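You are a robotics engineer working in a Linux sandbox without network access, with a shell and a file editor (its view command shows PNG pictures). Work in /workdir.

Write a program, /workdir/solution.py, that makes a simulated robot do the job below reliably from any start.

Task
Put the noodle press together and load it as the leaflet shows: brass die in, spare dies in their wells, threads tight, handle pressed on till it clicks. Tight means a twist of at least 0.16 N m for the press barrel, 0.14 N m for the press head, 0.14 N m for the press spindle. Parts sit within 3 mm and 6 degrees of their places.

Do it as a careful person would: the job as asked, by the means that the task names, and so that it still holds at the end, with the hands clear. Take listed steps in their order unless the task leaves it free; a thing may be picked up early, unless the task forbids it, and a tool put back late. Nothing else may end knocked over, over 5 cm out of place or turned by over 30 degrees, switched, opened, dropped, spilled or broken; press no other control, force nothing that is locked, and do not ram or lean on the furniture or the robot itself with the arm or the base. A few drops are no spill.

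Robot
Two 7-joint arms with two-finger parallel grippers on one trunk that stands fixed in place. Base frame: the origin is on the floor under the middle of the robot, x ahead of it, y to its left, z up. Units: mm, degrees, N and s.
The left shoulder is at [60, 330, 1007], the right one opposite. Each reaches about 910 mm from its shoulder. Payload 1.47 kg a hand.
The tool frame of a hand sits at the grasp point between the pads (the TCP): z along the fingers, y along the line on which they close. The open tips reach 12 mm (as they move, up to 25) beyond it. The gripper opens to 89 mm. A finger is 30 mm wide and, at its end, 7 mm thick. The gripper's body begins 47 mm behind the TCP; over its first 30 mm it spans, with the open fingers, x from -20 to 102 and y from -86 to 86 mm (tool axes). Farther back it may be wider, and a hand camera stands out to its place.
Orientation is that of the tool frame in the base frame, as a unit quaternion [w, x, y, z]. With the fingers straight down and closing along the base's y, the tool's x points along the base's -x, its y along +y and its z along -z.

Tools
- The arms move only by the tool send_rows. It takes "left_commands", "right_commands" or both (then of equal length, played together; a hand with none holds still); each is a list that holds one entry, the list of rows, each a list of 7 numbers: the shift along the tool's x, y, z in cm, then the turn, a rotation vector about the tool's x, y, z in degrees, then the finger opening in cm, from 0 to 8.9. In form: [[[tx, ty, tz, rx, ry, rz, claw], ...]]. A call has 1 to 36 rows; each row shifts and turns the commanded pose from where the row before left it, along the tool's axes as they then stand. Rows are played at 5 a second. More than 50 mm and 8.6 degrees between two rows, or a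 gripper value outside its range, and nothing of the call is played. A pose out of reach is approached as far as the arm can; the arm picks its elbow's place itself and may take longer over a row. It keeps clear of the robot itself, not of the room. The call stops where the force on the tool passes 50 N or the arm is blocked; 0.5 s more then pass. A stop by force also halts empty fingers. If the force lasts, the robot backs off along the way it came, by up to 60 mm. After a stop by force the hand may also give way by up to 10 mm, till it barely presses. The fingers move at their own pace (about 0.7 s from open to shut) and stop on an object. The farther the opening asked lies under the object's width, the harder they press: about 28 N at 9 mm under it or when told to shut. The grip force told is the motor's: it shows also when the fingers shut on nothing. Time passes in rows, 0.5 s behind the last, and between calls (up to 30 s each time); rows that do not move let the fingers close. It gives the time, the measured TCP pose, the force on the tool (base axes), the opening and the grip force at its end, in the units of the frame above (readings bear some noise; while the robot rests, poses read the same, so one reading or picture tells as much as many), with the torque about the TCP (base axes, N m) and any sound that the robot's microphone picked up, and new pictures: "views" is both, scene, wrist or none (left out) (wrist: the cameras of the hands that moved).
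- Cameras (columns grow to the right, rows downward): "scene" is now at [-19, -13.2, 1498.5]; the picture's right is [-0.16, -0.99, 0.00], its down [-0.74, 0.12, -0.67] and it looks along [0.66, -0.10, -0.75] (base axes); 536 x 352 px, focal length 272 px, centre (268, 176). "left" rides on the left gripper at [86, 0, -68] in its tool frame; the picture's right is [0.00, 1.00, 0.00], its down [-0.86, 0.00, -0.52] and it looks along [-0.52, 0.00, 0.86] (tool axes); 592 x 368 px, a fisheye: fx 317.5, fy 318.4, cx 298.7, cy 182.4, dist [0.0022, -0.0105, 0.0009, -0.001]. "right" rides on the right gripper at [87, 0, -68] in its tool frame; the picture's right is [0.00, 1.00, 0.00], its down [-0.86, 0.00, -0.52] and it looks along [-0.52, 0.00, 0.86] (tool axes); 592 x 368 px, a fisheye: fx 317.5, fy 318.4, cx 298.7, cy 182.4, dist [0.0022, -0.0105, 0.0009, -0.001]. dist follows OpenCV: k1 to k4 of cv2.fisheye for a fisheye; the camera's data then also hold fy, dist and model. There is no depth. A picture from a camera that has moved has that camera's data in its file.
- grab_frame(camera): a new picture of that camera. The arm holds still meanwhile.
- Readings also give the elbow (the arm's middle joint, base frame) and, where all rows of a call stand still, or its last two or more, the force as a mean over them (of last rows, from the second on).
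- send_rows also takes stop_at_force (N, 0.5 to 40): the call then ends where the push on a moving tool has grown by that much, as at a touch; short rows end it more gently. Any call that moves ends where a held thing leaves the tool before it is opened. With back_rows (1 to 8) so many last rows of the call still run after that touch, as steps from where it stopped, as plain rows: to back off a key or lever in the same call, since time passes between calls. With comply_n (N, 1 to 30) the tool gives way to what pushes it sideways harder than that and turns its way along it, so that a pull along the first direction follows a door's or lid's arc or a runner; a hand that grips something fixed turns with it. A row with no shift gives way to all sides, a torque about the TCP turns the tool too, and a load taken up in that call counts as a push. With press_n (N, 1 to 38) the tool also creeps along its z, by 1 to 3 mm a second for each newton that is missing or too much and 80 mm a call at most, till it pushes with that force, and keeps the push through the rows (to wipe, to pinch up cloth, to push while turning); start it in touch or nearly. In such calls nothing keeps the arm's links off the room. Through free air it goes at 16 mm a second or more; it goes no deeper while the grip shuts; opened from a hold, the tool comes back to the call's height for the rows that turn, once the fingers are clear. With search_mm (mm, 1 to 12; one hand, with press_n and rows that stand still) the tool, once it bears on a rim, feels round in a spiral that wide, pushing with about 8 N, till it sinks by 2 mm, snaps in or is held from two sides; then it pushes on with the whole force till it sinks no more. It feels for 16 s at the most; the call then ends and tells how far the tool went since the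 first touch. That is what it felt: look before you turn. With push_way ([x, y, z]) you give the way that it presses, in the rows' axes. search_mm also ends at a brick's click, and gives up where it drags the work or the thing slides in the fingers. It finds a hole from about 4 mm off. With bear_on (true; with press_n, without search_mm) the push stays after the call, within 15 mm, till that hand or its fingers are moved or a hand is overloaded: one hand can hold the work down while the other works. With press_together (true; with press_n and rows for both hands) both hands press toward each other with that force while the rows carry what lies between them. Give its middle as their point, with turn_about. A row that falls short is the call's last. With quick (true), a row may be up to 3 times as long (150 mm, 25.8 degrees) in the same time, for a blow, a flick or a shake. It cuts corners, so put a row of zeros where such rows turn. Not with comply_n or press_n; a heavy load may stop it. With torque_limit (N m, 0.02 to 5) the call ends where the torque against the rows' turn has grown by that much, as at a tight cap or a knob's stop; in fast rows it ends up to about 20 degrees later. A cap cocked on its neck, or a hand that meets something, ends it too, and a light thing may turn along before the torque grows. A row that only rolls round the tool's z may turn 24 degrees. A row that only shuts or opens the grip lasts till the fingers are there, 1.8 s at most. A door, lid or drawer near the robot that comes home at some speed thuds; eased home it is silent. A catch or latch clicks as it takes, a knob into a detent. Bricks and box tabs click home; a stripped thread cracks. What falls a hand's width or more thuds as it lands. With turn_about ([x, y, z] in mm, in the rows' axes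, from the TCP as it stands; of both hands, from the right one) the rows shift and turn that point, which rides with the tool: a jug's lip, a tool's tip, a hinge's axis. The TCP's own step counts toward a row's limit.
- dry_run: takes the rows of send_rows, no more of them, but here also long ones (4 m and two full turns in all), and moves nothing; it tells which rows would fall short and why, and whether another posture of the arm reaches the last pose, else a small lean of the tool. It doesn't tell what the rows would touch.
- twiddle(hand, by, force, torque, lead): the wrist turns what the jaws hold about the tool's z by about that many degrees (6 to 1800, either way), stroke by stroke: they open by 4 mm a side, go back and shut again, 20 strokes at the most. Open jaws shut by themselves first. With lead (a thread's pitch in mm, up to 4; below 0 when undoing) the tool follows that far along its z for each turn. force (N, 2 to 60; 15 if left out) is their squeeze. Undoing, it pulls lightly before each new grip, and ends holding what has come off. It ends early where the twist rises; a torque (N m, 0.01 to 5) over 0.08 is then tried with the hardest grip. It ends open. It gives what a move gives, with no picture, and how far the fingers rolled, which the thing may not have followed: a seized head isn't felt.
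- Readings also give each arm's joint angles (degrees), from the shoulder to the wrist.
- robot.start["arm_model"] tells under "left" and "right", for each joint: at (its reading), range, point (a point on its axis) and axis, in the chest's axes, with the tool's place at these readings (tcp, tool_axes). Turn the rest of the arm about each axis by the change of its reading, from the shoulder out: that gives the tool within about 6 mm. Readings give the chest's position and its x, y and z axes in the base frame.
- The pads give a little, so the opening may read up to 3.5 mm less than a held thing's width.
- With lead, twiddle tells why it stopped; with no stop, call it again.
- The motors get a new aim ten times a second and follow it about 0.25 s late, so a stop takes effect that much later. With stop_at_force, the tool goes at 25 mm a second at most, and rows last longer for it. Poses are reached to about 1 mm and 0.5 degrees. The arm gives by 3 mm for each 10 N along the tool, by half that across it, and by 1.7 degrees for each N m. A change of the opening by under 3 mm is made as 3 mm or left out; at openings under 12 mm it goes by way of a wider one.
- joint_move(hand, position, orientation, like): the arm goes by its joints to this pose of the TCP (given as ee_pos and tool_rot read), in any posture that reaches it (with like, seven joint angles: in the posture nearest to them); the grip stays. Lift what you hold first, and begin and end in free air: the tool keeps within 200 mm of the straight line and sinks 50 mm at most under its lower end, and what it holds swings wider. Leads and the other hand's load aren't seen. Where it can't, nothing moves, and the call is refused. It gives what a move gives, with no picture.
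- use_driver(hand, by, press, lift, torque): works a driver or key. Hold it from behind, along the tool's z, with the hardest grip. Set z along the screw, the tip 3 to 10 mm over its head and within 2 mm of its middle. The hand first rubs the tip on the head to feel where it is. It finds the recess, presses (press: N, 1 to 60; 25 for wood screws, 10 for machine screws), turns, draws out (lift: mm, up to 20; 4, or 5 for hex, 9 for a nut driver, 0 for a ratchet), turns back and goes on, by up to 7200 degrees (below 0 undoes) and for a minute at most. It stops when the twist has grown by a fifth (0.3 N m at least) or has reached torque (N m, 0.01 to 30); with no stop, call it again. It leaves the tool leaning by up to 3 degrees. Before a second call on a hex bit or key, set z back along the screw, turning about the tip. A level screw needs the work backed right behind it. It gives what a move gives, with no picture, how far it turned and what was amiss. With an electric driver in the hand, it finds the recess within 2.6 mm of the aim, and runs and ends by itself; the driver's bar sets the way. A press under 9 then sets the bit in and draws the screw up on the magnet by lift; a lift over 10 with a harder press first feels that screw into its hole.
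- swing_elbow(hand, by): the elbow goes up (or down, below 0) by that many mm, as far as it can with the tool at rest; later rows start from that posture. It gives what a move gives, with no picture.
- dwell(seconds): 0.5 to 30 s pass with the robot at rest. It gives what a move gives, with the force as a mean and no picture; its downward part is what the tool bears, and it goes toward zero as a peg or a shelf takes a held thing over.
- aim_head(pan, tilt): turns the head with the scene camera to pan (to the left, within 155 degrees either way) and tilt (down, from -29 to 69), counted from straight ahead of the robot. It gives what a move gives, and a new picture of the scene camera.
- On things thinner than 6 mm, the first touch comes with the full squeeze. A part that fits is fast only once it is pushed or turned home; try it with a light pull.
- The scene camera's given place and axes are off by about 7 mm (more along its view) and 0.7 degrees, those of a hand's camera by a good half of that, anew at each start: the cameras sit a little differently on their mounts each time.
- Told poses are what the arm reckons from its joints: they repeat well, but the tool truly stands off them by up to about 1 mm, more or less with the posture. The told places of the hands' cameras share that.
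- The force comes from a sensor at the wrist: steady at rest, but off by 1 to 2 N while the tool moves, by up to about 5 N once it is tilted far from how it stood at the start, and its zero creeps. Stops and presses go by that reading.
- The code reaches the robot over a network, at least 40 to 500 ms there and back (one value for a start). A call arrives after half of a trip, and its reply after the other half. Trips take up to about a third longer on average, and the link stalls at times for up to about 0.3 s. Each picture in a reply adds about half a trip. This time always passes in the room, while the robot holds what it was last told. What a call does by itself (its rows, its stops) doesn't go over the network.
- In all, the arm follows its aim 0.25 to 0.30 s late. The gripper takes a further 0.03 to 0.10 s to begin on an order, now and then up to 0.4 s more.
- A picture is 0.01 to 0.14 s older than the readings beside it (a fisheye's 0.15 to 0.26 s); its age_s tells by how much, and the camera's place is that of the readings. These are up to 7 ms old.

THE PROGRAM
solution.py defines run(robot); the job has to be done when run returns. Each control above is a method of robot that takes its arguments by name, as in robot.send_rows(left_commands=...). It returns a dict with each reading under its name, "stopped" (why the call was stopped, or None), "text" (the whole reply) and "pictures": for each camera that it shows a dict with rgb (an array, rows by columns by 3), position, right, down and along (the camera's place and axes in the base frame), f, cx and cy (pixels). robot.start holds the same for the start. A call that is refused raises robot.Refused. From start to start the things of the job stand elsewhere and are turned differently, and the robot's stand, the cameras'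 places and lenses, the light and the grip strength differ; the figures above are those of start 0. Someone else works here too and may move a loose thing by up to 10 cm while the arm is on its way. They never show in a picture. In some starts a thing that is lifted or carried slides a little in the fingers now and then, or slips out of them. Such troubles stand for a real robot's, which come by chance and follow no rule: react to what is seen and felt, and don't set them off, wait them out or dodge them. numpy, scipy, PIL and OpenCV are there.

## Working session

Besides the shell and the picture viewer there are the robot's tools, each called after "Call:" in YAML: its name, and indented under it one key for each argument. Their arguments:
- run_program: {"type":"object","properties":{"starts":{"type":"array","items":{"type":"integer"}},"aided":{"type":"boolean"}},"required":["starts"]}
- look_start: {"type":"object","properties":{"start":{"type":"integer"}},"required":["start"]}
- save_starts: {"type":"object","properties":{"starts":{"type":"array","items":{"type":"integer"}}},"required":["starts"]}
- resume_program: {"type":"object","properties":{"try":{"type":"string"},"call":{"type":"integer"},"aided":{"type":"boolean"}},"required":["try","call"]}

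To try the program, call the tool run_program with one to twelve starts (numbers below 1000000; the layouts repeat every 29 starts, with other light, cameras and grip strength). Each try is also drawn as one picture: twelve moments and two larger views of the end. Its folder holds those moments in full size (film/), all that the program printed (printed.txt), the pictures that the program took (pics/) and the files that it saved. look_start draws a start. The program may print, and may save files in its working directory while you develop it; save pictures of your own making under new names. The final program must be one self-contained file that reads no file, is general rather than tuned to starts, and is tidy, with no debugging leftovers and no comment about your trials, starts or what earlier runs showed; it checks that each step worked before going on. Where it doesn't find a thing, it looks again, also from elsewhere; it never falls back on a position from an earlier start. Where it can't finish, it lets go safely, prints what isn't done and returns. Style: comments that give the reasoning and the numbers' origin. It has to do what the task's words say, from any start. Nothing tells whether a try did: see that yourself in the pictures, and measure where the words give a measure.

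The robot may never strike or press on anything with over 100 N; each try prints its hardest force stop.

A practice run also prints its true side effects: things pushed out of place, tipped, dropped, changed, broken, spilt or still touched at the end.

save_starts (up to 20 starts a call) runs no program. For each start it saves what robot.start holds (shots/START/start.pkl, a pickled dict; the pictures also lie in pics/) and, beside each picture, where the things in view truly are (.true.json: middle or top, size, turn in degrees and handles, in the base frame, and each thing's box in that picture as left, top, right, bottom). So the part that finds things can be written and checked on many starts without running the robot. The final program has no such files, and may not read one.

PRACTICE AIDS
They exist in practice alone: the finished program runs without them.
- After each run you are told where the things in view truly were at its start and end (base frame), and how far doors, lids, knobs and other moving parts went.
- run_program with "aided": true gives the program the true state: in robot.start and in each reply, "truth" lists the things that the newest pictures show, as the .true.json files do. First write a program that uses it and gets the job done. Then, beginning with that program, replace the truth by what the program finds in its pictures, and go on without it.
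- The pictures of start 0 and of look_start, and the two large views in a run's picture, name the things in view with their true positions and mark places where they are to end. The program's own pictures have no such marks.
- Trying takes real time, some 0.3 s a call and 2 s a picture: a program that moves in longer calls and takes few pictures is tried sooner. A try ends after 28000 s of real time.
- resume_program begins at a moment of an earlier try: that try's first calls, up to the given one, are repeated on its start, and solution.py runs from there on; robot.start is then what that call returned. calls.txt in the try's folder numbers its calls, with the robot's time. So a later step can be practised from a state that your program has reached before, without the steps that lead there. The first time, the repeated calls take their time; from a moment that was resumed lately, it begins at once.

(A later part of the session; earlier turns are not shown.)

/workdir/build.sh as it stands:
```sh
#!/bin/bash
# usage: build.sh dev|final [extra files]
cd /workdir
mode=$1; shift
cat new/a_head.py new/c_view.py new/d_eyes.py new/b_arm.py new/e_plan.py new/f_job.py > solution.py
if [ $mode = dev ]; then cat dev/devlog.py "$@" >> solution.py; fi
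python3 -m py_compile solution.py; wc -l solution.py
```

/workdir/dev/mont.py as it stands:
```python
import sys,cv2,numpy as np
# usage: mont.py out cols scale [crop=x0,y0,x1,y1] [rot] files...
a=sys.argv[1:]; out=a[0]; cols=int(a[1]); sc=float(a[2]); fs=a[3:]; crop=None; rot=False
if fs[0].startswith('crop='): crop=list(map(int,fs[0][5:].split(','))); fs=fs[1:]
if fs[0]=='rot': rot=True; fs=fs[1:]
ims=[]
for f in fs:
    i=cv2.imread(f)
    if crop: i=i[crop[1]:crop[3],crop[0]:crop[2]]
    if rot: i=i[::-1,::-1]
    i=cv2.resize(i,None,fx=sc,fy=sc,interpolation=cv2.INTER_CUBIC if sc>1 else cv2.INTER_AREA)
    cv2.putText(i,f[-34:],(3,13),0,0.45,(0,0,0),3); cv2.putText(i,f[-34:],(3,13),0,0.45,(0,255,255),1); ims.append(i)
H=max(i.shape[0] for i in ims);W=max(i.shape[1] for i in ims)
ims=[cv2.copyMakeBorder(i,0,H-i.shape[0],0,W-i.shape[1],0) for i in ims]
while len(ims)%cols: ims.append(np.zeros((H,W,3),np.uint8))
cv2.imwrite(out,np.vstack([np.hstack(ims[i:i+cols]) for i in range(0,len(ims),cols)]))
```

```bash
cd /workdir; grep -h -E "plan handle" runs/03*/log.txt runs/029*/log.txt | cut -c1-150; cat dev/t10.py dev/t14.py
```

```text
* plan handle right lean40 tilt0 take180 foot[-16.9   0.0  27.5] put[764.5 -52.2 969.6] h77 l40 sw110 real841
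* plan handle right lean49 tilt0 take-40 foot[-17.5   0.0  26.9] put[708.5 -56.4 968.5] h78 l49 sw110 real807
* plan handle right lean10 tilt0 take180 foot[-5.2  0.0 29.7] put[691.3 -53.9 968.3] h79 l10 sw110 real943
* plan handle right lean13 tilt0 take0 foot[-8.2  0.0 29.6] put[688.3 -40.1 968.7] h80 l13 sw110 real930
* plan handle right lean10 tilt0 take0 foot[-5.2  0.0 29.7] put[691.5 -52.0 968.0] h79 l10 sw110 real1231
* plan handle right lean13 tilt0 take0 foot[-8.2  0.0 29.6] put[693.4 -49.6 969.3] h79 l13 sw110 real874
* plan handle right lean22 tilt0 take0 foot[-11.2   0.0  29.6] put[720.9 -53.0 969.4] h78 l22 sw110 real966
* plan handle right lean31 tilt0 take0 foot[-15.2   0.0  28.4] put[740.7 -48.0 970.1] h78 l31 sw110 real906
* plan handle right lean25 tilt0 take180 foot[-12.7   0.0  29.4] put[731.9 -54.9 970.2] h77 l25 sw110 real929
* plan handle right lean37 tilt0 take0 foot[-16.5   0.0  27.8] put[780.2 -98.7 969.7] h73 l37 sw110 real970
* plan handle right lean37 tilt0 take0 foot[-16.5   0.0  27.8] put[781.4 -98.8 969.7] h73 l37 sw110 real1007
* plan handle right lean40 tilt0 take200 foot[-16.9   0.0  27.5] put[ 781.1 -100.1  969.5] h73 l40 sw110 real1053
* plan handle right lean22 tilt0 take180 foot[-11.2   0.0  29.6] put[725.3 -50.9 969.2] h78 l22 sw110 real848
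* plan handle right lean22 tilt0 take0 foot[-11.2   0.0  29.6] put[724.5 -59.5 970.1] h77 l22 sw110 real757
* plan handle right lean22 tilt0 take0 foot[-11.2   0.0  29.6] put[724.6 -61.2 970.1] h77 l22 sw110 real783
from lib import *
for run in RUNS[int(sys.argv[1])::2]:
    t0=time.time(); b=Bench(); E=Eyes(b)
    V={s:views(run,f'_{s}_survey') for s in 'lr'}
    m={s:E.seat(V[s]) for s in 'lr'}; K=V['r'][-1].d['known']; T={n:true_spot(K[n],n).foot for n in PARTS}; T['holder']=np.array([765,-365,735])
    R=[]; old=E.rate
    def rate(n,s,p):
        r=old(n,s,p); d={k:np.linalg.norm(p.foot-t) for k,t in T.items()}; k=min(d,key=d.get); R.append((n,r,k if d[k]<(9 if k==n else 45) else 'none')); return r
    E.rate=rate
    E.survey(V['l']+V['r'])
    e=[np.linalg.norm(b.loose[n].foot-T[n]) if n in b.loose else 999 for n in T]
    print(run,f'{time.time()-t0:.0f}s max err {max(e):.1f}',' '.join(f"{n[:3]} {max([r for a,r,k in R if a==n==k],default=-1):.2f}/{max([(round(r,2),k[:3]) for a,r,k in R if a==n!=k],default=(0,''))[0]:.2f}{max([(round(r,2),k[:3]) for a,r,k in R if a==n!=k],default=(0,''))[1]}" for n in T if n!='spindle'))
from lib import *
L=pickle.load(open('/workdir/dev/layouts.pkl','rb'))
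LONG = {"stand": "noodle press stand", "barrel": "press barrel", "dough": "dough roll", "piston": "press piston","head": "press head", "spindle": "press spindle", "handle": "press handle"}
class R: pass
def setup(i):
    r=R(); r.start=pickle.load(open(f'/workdir/shots/{i}/start.pkl','rb')); j=Job(r); b=j.bench; K=L[i]
    b.stand=true_spot(K[LONG['stand']],'stand'); b.loose={n:true_spot(K[LONG.get(n,n)],n) for n in PARTS}; b.loose['holder']=b.loose['spindle']
    b.leaflet=Spot.at((max(K[LONG['handle']]['centre'][0]+45,K[LONG['head']]['centre'][0]+45,b.stand.foot[0]+130),-80,735),0)
    return j
def put(arm,pose):
    q=Rotation.from_matrix(pose.axes).as_quat(); arm.reply=dict(arm.reply); arm.reply[arm.side+'_ee_pos']=pose.p; arm.reply[arm.side+'_tool_rot']=[q[3],*q[:3]]; arm.sync()
if __name__=='__main__':
  for i in range(int(sys.argv[1]),29,2):
    j=setup(i); b=j.bench; out=[]; tp=tr=0; worst=99
    for a in j.arms: put(a,j.home(a))
    def go(arm,pose,gap):
        global tr,worst
        t0=time.time()
        try:
            ways=route(b,arm,pose,gap)
            balls=np.vstack([hand_balls(arm.hold.part.width), arm.hold.balls()]) if arm.hold else hand_balls(gap)
            worst=min([worst]+[b.clearance(w,balls)[0] for w in ways[1:-1]])
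        except Trouble as e: out.append('ROUTE!')
        tr+=time.time()-t0; put(arm,pose); arm.gap=gap
    for n,part in PARTS.items():
        t0=time.time(); p=j.planner.carry(part,True); tp+=time.time()-t0
        if p is None: out.append(n+' FAIL'); b.fit(n,part.home); continue
        arm=p.arm; g=p.grasp(b.loose[n]); s=f"{n[:3]} {arm.side[0]}{p.hold.lean:+d} {g.heading-arm.radial(g.p):+.0f} {p.sweep or round(p.put.heading-arm.radial(p.put.p))}"+(f" o{p.opening:.0f}" if n=='handle' else '')
        go(arm,j.backed(arm,g.moved(p.rise()),80),p.opening); go(arm,g.moved(p.rise()),p.opening)
        del b.loose[n]; arm.hold=p.hold; put(arm,g.moved(25*UP))
        go(arm,p.hold.pose(b.target(n,part.rim+25)-45*(n not in WELLS)*unit(p.put.heading),p.put.heading),0)
        arm.hold=None; b.fit(n,part.home,p.put.heading-60); put(arm,p.put.moved(p.rise())); arm.gap=part.width+12
        if part.pitch:
            q=j.planner.in_place(part,arm); s+=f">{q.arm.side[0]}{q.hold.lean}/{q.sweep}"
        go(arm,j.home(arm),60); out.append(s)
    print(i,'|'.join(out),f'{tp:.0f}s {tr:.0f}s room {worst:.0f}')
```

```bash
cd /workdir; sed -n 375,425p runs/031_start8/log.txt | grep -v "^     " | cut -c1-250; tail -60 runs/031_start8/calls.txt | head -0; grep -n "" runs/031_start8/calls.txt | sed -n 1,5p | cut -c1-200; wc -l runs/031_start8/calls.txt
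```

```text
* plan handle right lean37 tilt0 take0 foot[-16.5   0.0  27.8] put[780.2 -98.7 969.7] h73 l37 sw110 real970
   TRUTH MOVED spindle [781.0, -95.0, 930.0] [781.0, -95.0, 911.0] 0
* v071_r_pick_handle locate lk0.54 err[-0.3 -0.1 -0.5] tilt 0/0 way 87/-93.0
* v072_r_pick_handle locate lk0.57 err[-0.4  0.2 -0.5] tilt 0/0 way 88/-93.0
 pick<fetch t857 r n1 h88 l37 d[ 0.1 -0.4 -0.4] F[ 0.3  0.2 -0.4] Tz0.03 g45.6/0  
 pick<fetch t859 r n5 h88 l37 d[-0.0  0.2 -0.0] F[ 0.1  0.0 -0.4] Tz0.02 g45.6/0  
 pick<fetch t861 r n0 h88 l37 d[0.0 0.0 0.3] F[ 0.1 -0.0 -0.4] Tz0.01 g25.9/27  
* v073_r_pick_handle locate lk0.56 err[-0.5  0.2 -0.5] tilt 0/0 way 88/-92.0
!! Trouble: the handle is not in the right hand.
 free_hand t864 r n0 h88 l37 d[ 0.0  0.0 -0.1] F[ 0.2  0.1 -0.6] Tz0.02 g12.0/0  
 free_hand t866 r n5 h88 l37 d[ 0.0 -0.2 -0.0] F[ 0.0  0.2 -0.6] Tz0.01 g12.0/0  
   TRUTH MOVED handle [719.0, -284.0, 745.0] [732.0, -289.0, 745.0] 0
* v081_l_survey_ survey stand [782.4 -95.4 734.5] err[ 1.4 -0.4 -0.5] leaflet [871.0  51.0 734.5]
* plan handle right lean37 tilt0 take0 foot[-16.5   0.0  27.8] put[781.4 -98.8 969.7] h73 l37 sw110 real1007
* v082_r_pick_handle locate lk0.53 err[-0.1  0.4 -0.5] tilt 0/0 way -263/-83.0
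* v083_r_pick_handle locate lk0.56 err[-0.3  0.7 -0.5] tilt 0/0 way -263/-83.0
 pick<fetch t908 r n1 h96 l37 d[-0.2  0.2  0.2] F[ 0.3  0.1 -0.5] Tz0.05 g46.1/0  
 pick<fetch t910 r n5 h96 l37 d[ 0.1 -0.3  0.3] F[ 0.5  0.1 -0.2] Tz0.06 g46.1/0  
 pick<fetch t911 r n0 h96 l37 d[-0.1 -0.1 -0.2] F[ 0.4  0.0 -0.3] Tz0.06 g25.9/27  
* v084_r_pick_handle locate lk0.54 err[-0.1 -0.3 -0.5] tilt 0/0 way -263/-83.0
 pick<fetch t913 r n3 h96 l37 d[0.1 0.1 0.1] F[ 0.3  0.1 -1.2] Tz0.03 g25.9/27 foot22.1  
!! Trouble: the handle is not in the right hand.
 free_hand t916 r n0 h87 l37 d[0.1 0.4 0.5] F[ 0.3  0.2 -0.2] Tz0.03 g12.0/0  
 free_hand t918 r n5 h87 l37 d[-0.5 -0.2 -0.2] F[ 0.1  0.0 -0.6] Tz0.02 g12.0/0  
   TRUTH MOVED handle [732.0, -289.0, 745.0] [774.0, -267.0, 745.0] 180
* v092_l_survey_ survey stand [782.5 -95.6 734.5] err[ 1.5 -0.6 -0.5] leaflet [868.0  42.0 734.5]
* plan handle right lean40 tilt0 take200 foot[-16.9   0.0  27.5] put[ 781.1 -100.1  969.5] h73 l40 sw110 real1053
* v093_r_pick_handle locate lk0.61 err[-0.4  0.0 -0.5] tilt 0/180 way -258/-78.0
* v094_r_pick_handle locate lk0.58 err[-0.2 -0.1 -0.5] tilt 0/180 way -258/-78.0
 pick<fetch t958 r n1 h-58 l40 d[-0.3 -0.3  0.1] F[-0.5 -0.5 -1.1] Tz0.08 g63.6/0  
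 pick<fetch t960 r n5 h-58 l40 d[-0.1 -0.4 -0.1] F[-0.7 -0.4 -1.0] Tz0.08 g63.6/0  
 pick<fetch t962 r n0 h-58 l40 d[0.1 0.2 0.3] F[-0.7 -0.5 -1.0] Tz0.08 g25.9/28  
* v095_r_pick_handle locate lk0.54 err[ 0.8 -0.2 -0.5] tilt 0/180 way -258/-78.0
 pick<fetch t964 r n3 h-58 l40 d[ 0.2  0.1 -0.5] F[-0.6 -0.6 -2.0] Tz0.10 g25.9/28 foot21.5  
!! Trouble: the handle is not in the right hand.
 free_hand t968 r n0 h-3 l40 d[ 0.2  0.0 -0.4] F[-0.6 -0.1 -0.6] Tz0.02 g12.0/0  
 free_hand t970 r n5 h-2 l40 d[-0.0  0.1  1.0] F[-0.6 -0.1 -0.4] Tz0.02 g12.0/0  
   TRUTH MOVED handle [773.0, -267.0, 745.0] [790.0, -221.0, 745.0] 180
* v103_l_survey_ survey stand [782.3 -95.5 734.5] err[ 1.3 -0.5 -0.5] leaflet [871.0  60.0 734.5]
!! Trouble: the handle is not to be seen.
1:1 3.5 s joint_move
2:2 7.3 s joint_move
3:3 10.7 s send_rows
4:4 10.9 s grab_frame
5:5 12.9 s send_rows
649 runs/031_start8/calls.txt
```

```bash
cd /workdir; grep -h -B1 -A1 "not in the" runs/03*/log.txt runs/029*/log.txt | cut -c1-200; python3 dev/mont.py /tmp/m.png 3 1 runs/031_start8/v072*.png runs/031_start8/v073*.png runs/031_start8/v084*.png runs/031_start8/v093*.png runs/031_start8/v094*.png runs/031_start8/v095*.png
```

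```text
 pick<fetch t350 r n0 h90 l19 d[0.1 0.0 0.2] F[ 0.3 -0.6  0.3] Tz0.00 g53.8/28  
!! Trouble: the dough is not in the right hand.
 free_hand t351 r n0 h90 l19 d[0.0 0.0 0.0] F[ 0.2 -0.6  0.2] Tz0.00 g65.9/0  
--
 pick<fetch t404 r n0 h90 l19 d[-0.6  0.1  0.1] F[-3.0 -1.2  1.0] Tz0.04 g53.1/28  
!! Trouble: the dough is not in the right hand.
 free_hand t405 r n0 h90 l19 d[ 0.7 -0.3 -0.3] F[-0.3 -0.4  0.3] Tz0.01 g64.6/0  
--
 pick<fetch t457 r n0 h80 l13 d[-0.6  0.0 -0.1] F[-0.9 -1.0  0.4] Tz0.02 g54.1/28  
!! Trouble: the dough is not in the right hand.
 free_hand t458 r n0 h80 l13 d[0.0 0.0 0.0] F[-0.1 -0.5  0.0] Tz0.02 g66.6/0  
--
 pick<fetch t500 l n0 h-60 l25 d[ 0.4  0.7 -0.4] F[ 1.9  0.8 -0.8] Tz-0.06 g53.8/28  
!! Trouble: the dough is not in the left hand.
 free_hand t501 l n0 h-60 l25 d[-1.1 -0.6  0.2] F[ 0.3  0.4 -1.0] Tz-0.05 g65.9/0  
--
 pick<fetch t541 r n0 h80 l13 d[-0.5  0.5  0.4] F[-1.9 -0.6  0.6] Tz0.02 g54.1/28  
!! Trouble: the dough is not in the right hand.
 free_hand t543 r n0 h80 l13 d[ 0.7 -0.3 -0.1] F[-0.2 -0.3  0.0] Tz0.03 g66.6/0  
--
 pick<fetch t590 r n0 h80 l13 d[-0.9  0.0  0.2] F[-2.7 -1.0  0.8] Tz0.02 g54.1/28  
!! Trouble: the dough is not in the right hand.
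 free_hand t591 r n0 h80 l13 d[0.9 0.1 0.4] F[-0.3 -0.5 -0.0] Tz0.03 g66.6/0  
--
 pick<fetch t315 l n0 h-60 l31 d[ 0.1 -0.2 -0.4] F[0.7 0.5 0.1] Tz0.02 g53.9/28  
!! Trouble: the dough is not in the left hand.
 free_hand t317 l n0 h-60 l31 d[-0.2 -0.2 -0.2] F[ 0.1  0.4 -0.0] Tz0.01 g65.1/0  
--
 pick<fetch t894 l n3 h110 l-19 d[ 0.4 -0.2 -0.1] F[-0.3  0.7 -0.0] Tz-0.01 g45.8/28 foot21.9  
!! Trouble: the black die is not in the left hand.
 free_hand t897 l n0 h113 l-19 d[ 0.0  0.1 -0.4] F[-0.5  0.7  0.4] Tz0.00 g11.9/0  
--
 pick<fetch t257 r n3 h10 l10 d[ 0.1 -0.3 -0.8] F[-0.4 -0.2 -0.8] Tz-0.01 g38.8/2 foot21.2  
!! Trouble: the dough is not in the right hand.
 free_hand t260 r n0 h16 l10 d[ 0.1 -0.3  0.0] F[-0.0 -0.1 -0.0] Tz-0.01 g50.0/0  
--
 pick<fetch t302 r n0 h10 l10 d[0.0 0.0 0.0] F[-0.2 -0.2  0.5] Tz0.00 g40.4/0  the held thing left the tool; the commanded pose  
!! Trouble: the dough is not in the right hand.
 free_hand t304 r n0 h10 l10 d[0.0 0.0 0.0] F[-0.4 -0.2  0.4] Tz0.00 g52.4/0  
--
 pick<fetch t336 r n0 h30 l10 d[-0.1  0.7  0.7] F[0.1 1.5 0.3] Tz0.00 g54.1/28  
!! Trouble: the dough is not in the right hand.
 free_hand t338 r n0 h30 l10 d[ 0.5 -0.5 -0.5] F[0.4 1.2 0.0] Tz0.00 g66.3/0  
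--
 pick<fetch t397 r n0 h40 l10 d[ 0.2 -0.0 -0.4] F[0.6 0.7 0.1] Tz-0.02 g53.1/28  
!! Trouble: the dough is not in the right hand.
 free_hand t399 r n0 h40 l10 d[-0.2  0.1 -0.1] F[0.5 0.9 0.1] Tz-0.01 g64.4/0  
--
* v048_r_pick_spindle locate lk0.51 err[ 0.2 -0.2 -0.0]
!! Trouble: the spindle is not in the right hand.
 free_hand t516 r n0 h10 l10 d[0.0 0.0 0.0] F[-0.4  0.0 -0.1] Tz-0.01 g22.8/0  
--
* v046_r_fetch_dough refit lk0.64 err[ 0.4 -0.9 -0.5]
!! Trouble: the dough is not in the right hand.
 free_hand t347 r n0 h18 l19 d[0.0 0.1 0.1] F[-0.3 -0.5 -0.4] Tz0.02 g50.9/0  
--
* v073_r_pick_handle locate lk0.56 err[-0.5  0.2 -0.5] tilt 0/0 way 88/-92.0
!! Trouble: the handle is not in the right hand.
 free_hand t864 r n0 h88 l37 d[ 0.0  0.0 -0.1] F[ 0.2  0.1 -0.6] Tz0.02 g12.0/0  
--
 pick<fetch t913 r n3 h96 l37 d[0.1 0.1 0.1] F[ 0.3  0.1 -1.2] Tz0.03 g25.9/27 foot22.1  
!! Trouble: the handle is not in the right hand.
 free_hand t916 r n0 h87 l37 d[0.1 0.4 0.5] F[ 0.3  0.2 -0.2] Tz0.03 g12.0/0  
--
 pick<fetch t964 r n3 h-58 l40 d[ 0.2  0.1 -0.5] F[-0.6 -0.6 -2.0] Tz0.10 g25.9/28 foot21.5  
!! Trouble: the handle is not in the right hand.
 free_hand t968 r n0 h-3 l40 d[ 0.2  0.0 -0.4] F[-0.6 -0.1 -0.6] Tz0.02 g12.0/0  
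```

View /tmp/m.png

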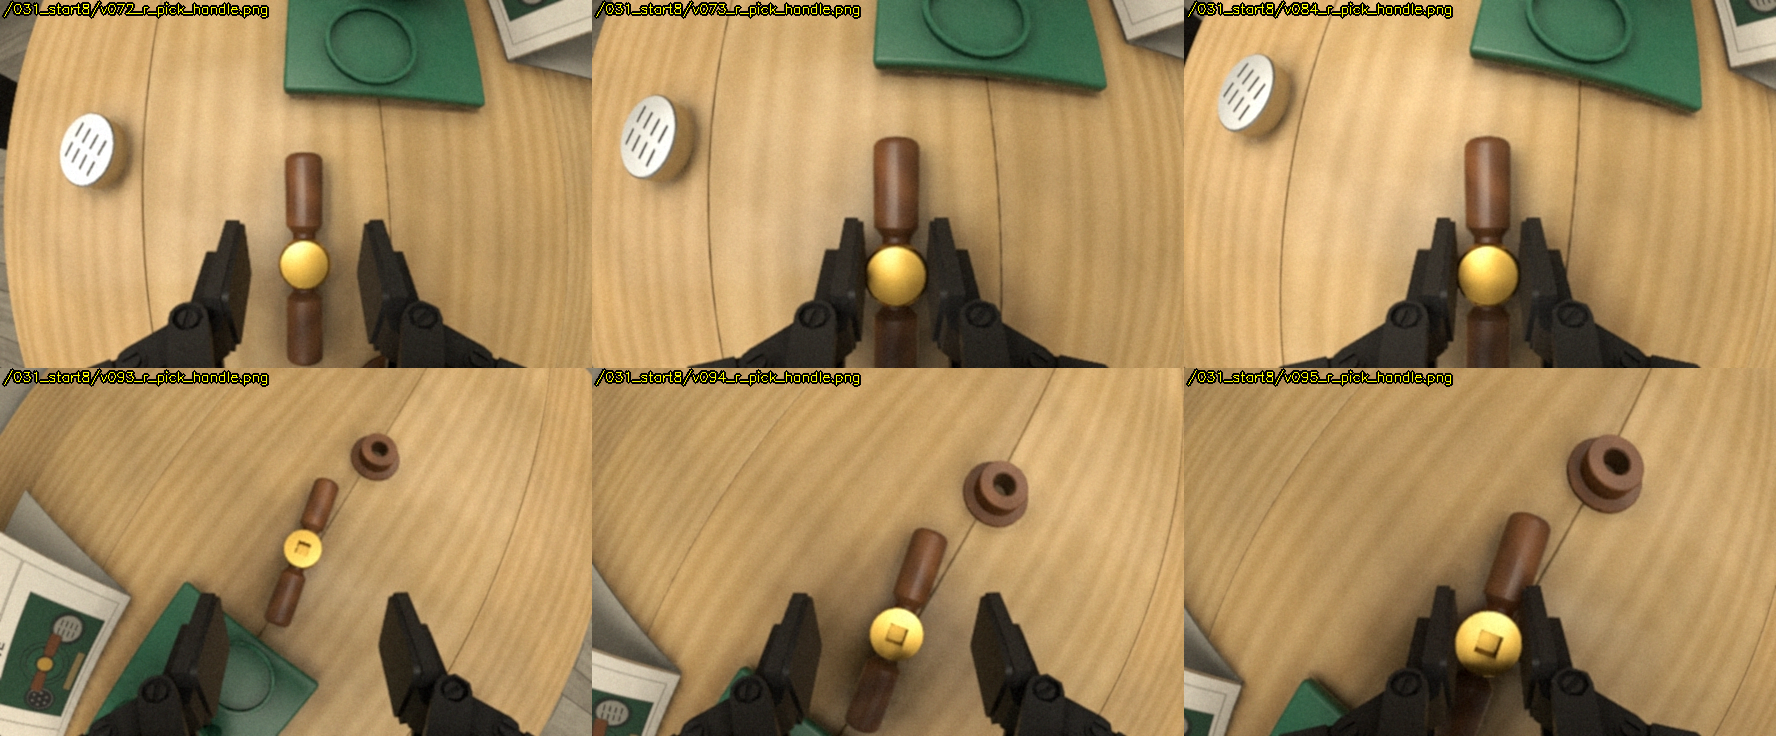

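```bash
cd /workdir; grep -h "slide lk" runs/03*/log.txt | grep -v "by\[0.0 0.0 0.0\]" | cut -c1-150; ./build.sh dev
```

```text
* v034_r_fetch_dough slide lk0.43 by[-1.2 -0.0  3.4] err[-1.7 -0.9 -3.3]
* v055_r_fetch_head slide lk0.55 by[-0.6  0.0  1.4] err[-0.0 -0.8 -2.0]
* v034_r_fetch_dough slide lk0.20 by[ 0.4  0.0 -1.9] err[0.1 0.5 2.2]
* v069_r_fetch_spindle slide lk0.36 by[ 0.8  0.0 -1.5] err[0.4 0.1 1.7]
1730 solution.py
```

Call:
run_program:
  starts: [10,11,12,13,14,15,16,17,19,20,22,23]
  aided: true

```text
start 10: the program ran to its end; ended at 949 s after 492 calls; force stops 0; side effects: none; picture: runs/032_start10/film.png
truly, at the start (base frame, mm): noodle press stand middle [705.0, -49.0, 765.0], turned -70.0 degrees; brass die middle [569.0, -14.0, 744.0], turned -93.0 degrees; dough roll middle [575.0, -225.0, 757.0], turned -93.0 degrees; press piston middle [593.0, -381.0, 747.0], turned -121.0 degrees; silver die middle [654.0, -298.0, 744.0], turned -77.0 degrees; black die middle [541.0, 106.0, 744.0], turned -98.0 degrees; press barrel middle [715.0, 245.0, 780.0], turned -123.0 degrees; press head middle [745.0, 146.0, 751.0], turned -77.0 degrees; press spindle middle [765.0, -365.0, 773.0], turned -90.0 degrees; press handle middle [754.0, -265.0, 745.0], turned -116.0 degrees
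truly, at the end (base frame, mm): noodle press stand middle [705.0, -49.0, 765.0], turned -70.0 degrees; silver die middle [718.0, -120.0, 757.0], turned -67.0 degrees; black die middle [669.0, 13.0, 757.0], turned -97.0 degrees; press barrel middle [705.0, -49.0, 833.0], turned -96.0 degrees; press head middle [705.0, -49.0, 885.0], turned -51.0 degrees; press spindle middle [705.0, -49.0, 911.0], turned -64.0 degrees; press handle middle [705.0, -49.0, 947.0], turned -149.0 degrees
Trouble: the black die is no longer where it was.
The press is assembled and loaded.

start 11: the program ran to its end; ended at 1067 s after 580 calls; force stops 0; side effects: none; picture: runs/032_start11/film.png
truly, at the start (base frame, mm): noodle press stand middle [684.0, -53.0, 765.0], turned -80.0 degrees; brass die middle [625.0, 107.0, 744.0], turned -113.0 degrees; dough roll middle [616.0, -209.0, 757.0], turned -100.0 degrees; press piston middle [727.0, -251.0, 747.0], turned -83.0 degrees; silver die middle [590.0, -305.0, 744.0], turned -110.0 degrees; black die middle [588.0, 227.0, 744.0], turned -113.0 degrees; press barrel middle [756.0, 294.0, 780.0], turned -119.0 degrees; press head middle [758.0, 171.0, 751.0], turned -75.0 degrees; press spindle middle [765.0, -365.0, 773.0], turned -90.0 degrees; press handle middle [817.0, -248.0, 745.0], turned -62.0 degrees
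truly, at the end (base frame, mm): noodle press stand middle [764.0, -55.0, 765.0], turned -81.0 degrees; silver die middle [762.0, -127.0, 757.0], turned -102.0 degrees; black die middle [742.0, 13.0, 757.0], turned -126.0 degrees; press barrel middle [764.0, -55.0, 833.0], turned -97.0 degrees; press head middle [764.0, -55.0, 885.0], turned -47.0 degrees; press spindle middle [764.0, -55.0, 911.0], turned -89.0 degrees; press handle middle [764.0, -55.0, 947.0], turned -2.0 degrees
Trouble: the stand is no longer where it was.
The press is assembled and loaded.

start 12: the program ran to its end; ended at 938 s after 442 calls; force stops 0; side effects: none; picture: runs/032_start12/film.png
truly, at the start (base frame, mm): noodle press stand middle [695.0, -43.0, 765.0], turned -79.0 degrees; brass die middle [565.0, 18.0, 744.0], turned -96.0 degrees; dough roll middle [549.0, -158.0, 757.0], turned -76.0 degrees; press piston middle [618.0, -381.0, 747.0], turned -82.0 degrees; silver die middle [540.0, -244.0, 744.0], turned -122.0 degrees; black die middle [580.0, 204.0, 744.0], turned -64.0 degrees; press barrel middle [776.0, 228.0, 780.0], turned -123.0 degrees; press head middle [716.0, 125.0, 751.0], turned -90.0 degrees; press spindle middle [765.0, -365.0, 773.0], turned -90.0 degrees; press handle middle [722.0, -269.0, 745.0], turned -109.0 degrees
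truly, at the end (base frame, mm): noodle press stand middle [695.0, -43.0, 765.0], turned -79.0 degrees; silver die middle [697.0, -114.0, 757.0], turned -110.0 degrees; black die middle [669.0, 25.0, 757.0], turned -73.0 degrees; press barrel middle [695.0, -43.0, 833.0], turned -85.0 degrees; press head middle [695.0, -43.0, 885.0], turned -53.0 degrees; press spindle middle [695.0, -43.0, 911.0], turned -60.0 degrees; press handle middle [695.0, -43.0, 947.0], turned -148.0 degrees
The press is assembled and loaded.

start 13: the program ran to its end; ended at 678 s after 372 calls; force stops 0; side effects: noodle piston on the floor; picture: runs/032_start13/film.png
truly, at the start (base frame, mm): noodle press stand middle [724.0, -62.0, 765.0], turned -87.0 degrees; brass die middle [556.0, 15.0, 744.0], turned -97.0 degrees; dough roll middle [550.0, -192.0, 757.0], turned -127.0 degrees; press piston middle [662.0, -376.0, 747.0], turned -113.0 degrees; silver die middle [601.0, -304.0, 744.0], turned -83.0 degrees; black die middle [625.0, 106.0, 744.0], turned -92.0 degrees; press barrel middle [711.0, 245.0, 780.0], turned -54.0 degrees; press head middle [713.0, 100.0, 751.0], turned -96.0 degrees; press spindle middle [765.0, -365.0, 773.0], turned -90.0 degrees; press handle middle [763.0, -250.0, 745.0], turned -104.0 degrees
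truly, at the end (base frame, mm): noodle press stand middle [724.0, -62.0, 765.0], turned -87.0 degrees; dough roll middle [725.0, -64.0, 827.0], turned -128.0 degrees; press piston middle [440.0, 77.0, 12.0], turned 174.0 degrees; silver die middle [716.0, -133.0, 757.0], turned -69.0 degrees; black die middle [707.0, 8.0, 757.0], turned -99.0 degrees; press barrel middle [724.0, -62.0, 832.0], turned -32.0 degrees; press head middle [713.0, 100.0, 751.0], turned -96.0 degrees; press spindle middle [765.0, -365.0, 773.0], turned -90.0 degrees; press handle middle [763.0, -250.0, 745.0], turned -104.0 degrees
Trouble: the piston is not in the right hand.
Trouble: the piston is not in its place.
Trouble: the piston is not in its place.
Trouble: the piston is not in its place.
Trouble: the piston is not in its place.
Trouble: the piston is not in its place.
Trouble: the piston is not in its place.
Trouble: the piston is not in its place.
Not done: piston, head, spindle, handle.

start 14: the program ran to its end; ended at 1133 s after 662 calls; force stops 0; side effects: none; picture: runs/032_start14/film.png
truly, at the start (base frame, mm): noodle press stand middle [686.0, -43.0, 765.0], turned -102.0 degrees; brass die middle [624.0, 117.0, 744.0], turned -88.0 degrees; dough roll middle [620.0, -201.0, 757.0], turned -119.0 degrees; press piston middle [529.0, -374.0, 747.0], turned -103.0 degrees; silver die middle [591.0, -296.0, 744.0], turned -67.0 degrees; black die middle [622.0, 196.0, 744.0], turned -109.0 degrees; press barrel middle [856.0, 209.0, 780.0], turned -116.0 degrees; press head middle [755.0, 171.0, 751.0], turned -99.0 degrees; press spindle middle [765.0, -365.0, 773.0], turned -90.0 degrees; press handle middle [799.0, -268.0, 745.0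], turned -88.0 degrees
truly, at the end (base frame, mm): noodle press stand middle [686.0, -43.0, 765.0], turned -102.0 degrees; silver die middle [660.0, -110.0, 757.0], turned -50.0 degrees; black die middle [689.0, 29.0, 757.0], turned -122.0 degrees; press barrel middle [686.0, -43.0, 833.0], turned -70.0 degrees; press head middle [686.0, -43.0, 885.0], turned -62.0 degrees; press spindle middle [686.0, -43.0, 911.0], turned -98.0 degrees; press handle middle [686.0, -43.0, 947.0], turned -97.0 degrees
The press is assembled and loaded.

start 15: the program ran to its end; ended at 911 s after 477 calls; force stops 0; side effects: none; picture: runs/032_start15/film.png
truly, at the start (base frame, mm): noodle press stand middle [745.0, -27.0, 765.0], turned -88.0 degrees; brass die middle [615.0, 18.0, 744.0], turned -95.0 degrees; dough roll middle [677.0, -203.0, 757.0], turned -96.0 degrees; press piston middle [616.0, -279.0, 747.0], turned -100.0 degrees; silver die middle [537.0, -288.0, 744.0], turned -110.0 degrees; black die middle [536.0, 165.0, 744.0], turned -107.0 degrees; press barrel middle [682.0, 294.0, 780.0], turned -94.0 degrees; press head middle [733.0, 156.0, 751.0], turned -120.0 degrees; press spindle middle [765.0, -365.0, 773.0], turned -90.0 degrees; press handle middle [776.0, -262.0, 745.0], turned -101.0 degrees
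truly, at the end (base frame, mm): noodle press stand middle [745.0, -27.0, 765.0], turned -88.0 degrees; silver die middle [737.0, -98.0, 757.0], turned -97.0 degrees; black die middle [730.0, 43.0, 757.0], turned -114.0 degrees; press barrel middle [745.0, -27.0, 833.0], turned -74.0 degrees; press head middle [745.0, -27.0, 885.0], turned -89.0 degrees; press spindle middle [745.0, -27.0, 911.0], turned -78.0 degrees; press handle middle [745.0, -27.0, 947.0], turned -164.0 degrees
The press is assembled and loaded.

start 16: the program ran to its end; ended at 906 s after 442 calls; force stops 0; side effects: none; picture: runs/032_start16/film.png
truly, at the start (base frame, mm): noodle press stand middle [695.0, -37.0, 765.0], turned -92.0 degrees; brass die middle [554.0, 48.0, 744.0], turned -57.0 degrees; dough roll middle [603.0, -180.0, 757.0], turned -89.0 degrees; press piston middle [555.0, -255.0, 747.0], turned -73.0 degrees; silver die middle [663.0, -250.0, 744.0], turned -102.0 degrees; black die middle [606.0, 171.0, 744.0], turned -56.0 degrees; press barrel middle [708.0, 258.0, 780.0], turned -69.0 degrees; press head middle [751.0, 152.0, 751.0], turned -114.0 degrees; press spindle middle [765.0, -365.0, 773.0], turned -90.0 degrees; press handle middle [798.0, -207.0, 745.0], turned -85.0 degrees
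truly, at the end (base frame, mm): noodle press stand middle [695.0, -37.0, 765.0], turned -92.0 degrees; silver die middle [682.0, -107.0, 757.0], turned -92.0 degrees; black die middle [686.0, 34.0, 757.0], turned -68.0 degrees; press barrel middle [695.0, -37.0, 833.0], turned -30.0 degrees; press head middle [695.0, -37.0, 885.0], turned -89.0 degrees; press spindle middle [695.0, -37.0, 911.0], turned -60.0 degrees; press handle middle [695.0, -37.0, 947.0], turned -149.0 degrees
The press is assembled and loaded.

start 17: the program ran to its end; ended at 906 s after 454 calls; force stops 0; side effects: none; picture: runs/032_start17/film.png
truly, at the start (base frame, mm): noodle press stand middle [677.0, -46.0, 765.0], turned -98.0 degrees; brass die middle [527.0, 46.0, 744.0], turned -94.0 degrees; dough roll middle [698.0, -265.0, 757.0], turned -84.0 degrees; press piston middle [718.0, -427.0, 747.0], turned -119.0 degrees; silver die middle [582.0, -304.0, 744.0], turned -65.0 degrees; black die middle [668.0, 165.0, 744.0], turned -82.0 degrees; press barrel middle [719.0, 262.0, 780.0], turned -101.0 degrees; press head middle [797.0, 151.0, 751.0], turned -101.0 degrees; press spindle middle [765.0, -365.0, 773.0], turned -90.0 degrees; press handle middle [809.0, -278.0, 745.0], turned -122.0 degrees
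truly, at the end (base frame, mm): noodle press stand middle [677.0, -46.0, 765.0], turned -98.0 degrees; silver die middle [656.0, -114.0, 757.0], turned -43.0 degrees; black die middle [675.0, 26.0, 757.0], turned -91.0 degrees; press barrel middle [677.0, -46.0, 833.0], turned -55.0 degrees; press head middle [677.0, -46.0, 885.0], turned -65.0 degrees; press spindle middle [677.0, -46.0, 911.0], turned -61.0 degrees; press handle middle [677.0, -46.0, 947.0], turned -152.0 degrees
The press is assembled and loaded.

start 19: the program ran to its end; ended at 998 s after 549 calls; force stops 0; side effects: none; picture: runs/032_start19/film.png
truly, at the start (base frame, mm): noodle press stand middle [685.0, -52.0, 765.0], turned -114.0 degrees; brass die middle [577.0, 116.0, 744.0], turned -91.0 degrees; dough roll middle [690.0, -244.0, 757.0], turned -74.0 degrees; press piston middle [575.0, -395.0, 747.0], turned -83.0 degrees; silver die middle [543.0, -289.0, 744.0], turned -105.0 degrees; black die middle [625.0, 238.0, 744.0], turned -82.0 degrees; press barrel middle [797.0, 244.0, 780.0], turned -120.0 degrees; press head middle [709.0, 142.0, 751.0], turned -90.0 degrees; press spindle middle [765.0, -365.0, 773.0], turned -90.0 degrees; press handle middle [768.0, -269.0, 745.0], turned -75.0 degrees
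truly, at the end (base frame, mm): noodle press stand middle [685.0, -52.0, 765.0], turned -114.0 degrees; silver die middle [645.0, -111.0, 757.0], turned -89.0 degrees; black die middle [701.0, 18.0, 757.0], turned -94.0 degrees; press barrel middle [685.0, -52.0, 833.0], turned -84.0 degrees; press head middle [685.0, -52.0, 885.0], turned -55.0 degrees; press spindle middle [685.0, -52.0, 911.0], turned -86.0 degrees; press handle middle [685.0, -52.0, 947.0], turned 9.0 degrees
Trouble: the piston is no longer where it was.
The press is assembled and loaded.

start 20: the program ran to its end; ended at 1145 s after 615 calls; force stops 0; side effects: none; picture: runs/032_start20/film.png
truly, at the start (base frame, mm): noodle press stand middle [708.0, -46.0, 765.0], turned -85.0 degrees; brass die middle [576.0, 43.0, 744.0], turned -85.0 degrees; dough roll middle [566.0, -76.0, 757.0], turned -110.0 degrees; press piston middle [677.0, -297.0, 747.0], turned -119.0 degrees; silver die middle [556.0, -175.0, 744.0], turned -71.0 degrees; black die middle [540.0, 177.0, 744.0], turned -71.0 degrees; press barrel middle [879.0, 186.0, 780.0], turned -53.0 degrees; press head middle [760.0, 160.0, 751.0], turned -87.0 degrees; press spindle middle [765.0, -365.0, 773.0], turned -90.0 degrees; press handle middle [770.0, -260.0, 745.0], turned -81.0 degrees
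truly, at the end (base frame, mm): noodle press stand middle [707.0, -46.0, 765.0], turned -86.0 degrees; silver die middle [701.0, -117.0, 757.0], turned -66.0 degrees; black die middle [691.0, 25.0, 760.0], turned -85.0 degrees; press barrel middle [707.0, -46.0, 833.0], turned -5.0 degrees; press head middle [707.0, -46.0, 886.0], turned -65.0 degrees; press spindle middle [707.0, -46.0, 911.0], turned 177.0 degrees; press handle middle [707.0, -46.0, 947.0], turned -9.0 degrees
Trouble: the piston is not in the right hand.
Trouble: the piston is no longer where it was.
The press is assembled and loaded.

start 22: the program ran to its end; ended at 1094 s after 505 calls; force stops 0; side effects: none; picture: runs/032_start22/film.png
truly, at the start (base frame, mm): noodle press stand middle [698.0, -65.0, 765.0], turned -88.0 degrees; brass die middle [660.0, 106.0, 744.0], turned -87.0 degrees; dough roll middle [547.0, -81.0, 757.0], turned -97.0 degrees; press piston middle [535.0, -313.0, 747.0], turned -83.0 degrees; silver die middle [552.0, -158.0, 744.0], turned -56.0 degrees; black die middle [581.0, 97.0, 744.0], turned -105.0 degrees; press barrel middle [669.0, 282.0, 780.0], turned -93.0 degrees; press head middle [798.0, 150.0, 751.0], turned -62.0 degrees; press spindle middle [765.0, -365.0, 773.0], turned -90.0 degrees; press handle middle [748.0, -266.0, 745.0], turned -61.0 degrees
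truly, at the end (base frame, mm): noodle press stand middle [698.0, -65.0, 765.0], turned -88.0 degrees; silver die middle [689.0, -136.0, 757.0], turned -54.0 degrees; black die middle [683.0, 5.0, 757.0], turned -113.0 degrees; press barrel middle [698.0, -65.0, 833.0], turned -79.0 degrees; press head middle [698.0, -65.0, 885.0], turned -45.0 degrees; press spindle middle [698.0, -65.0, 911.0], turned -92.0 degrees; press handle middle [698.0, -65.0, 947.0], turned -8.0 degrees
The press is assembled and loaded.

start 23: the program ran to its end; ended at 964 s after 493 calls; force stops 0; side effects: none; picture: runs/032_start23/film.png
truly, at the start (base frame, mm): noodle press stand middle [714.0, -48.0, 765.0], turned -77.0 degrees; brass die middle [582.0, 52.0, 744.0], turned -88.0 degrees; dough roll middle [547.0, -124.0, 757.0], turned -83.0 degrees; press piston middle [692.0, -396.0, 747.0], turned -99.0 degrees; silver die middle [558.0, -244.0, 744.0], turned -125.0 degrees; black die middle [646.0, 220.0, 744.0], turned -120.0 degrees; press barrel middle [811.0, 227.0, 780.0], turned -113.0 degrees; press head middle [753.0, 129.0, 751.0], turned -106.0 degrees; press spindle middle [765.0, -365.0, 773.0], turned -90.0 degrees; press handle middle [743.0, -248.0, 745.0], turned -73.0 degrees
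truly, at the end (base frame, mm): noodle press stand middle [714.0, -48.0, 765.0], turned -77.0 degrees; silver die middle [718.0, -118.0, 757.0], turned -113.0 degrees; black die middle [686.0, 19.0, 757.0], turned -139.0 degrees; press barrel middle [714.0, -48.0, 833.0], turned -63.0 degrees; press head middle [714.0, -48.0, 885.0], turned -72.0 degrees; press spindle middle [714.0, -48.0, 911.0], turned -80.0 degrees; press handle middle [714.0, -48.0, 947.0], turned 15.0 degrees
Trouble: the barrel is no longer where it was.
The press is assembled and loaded.
```

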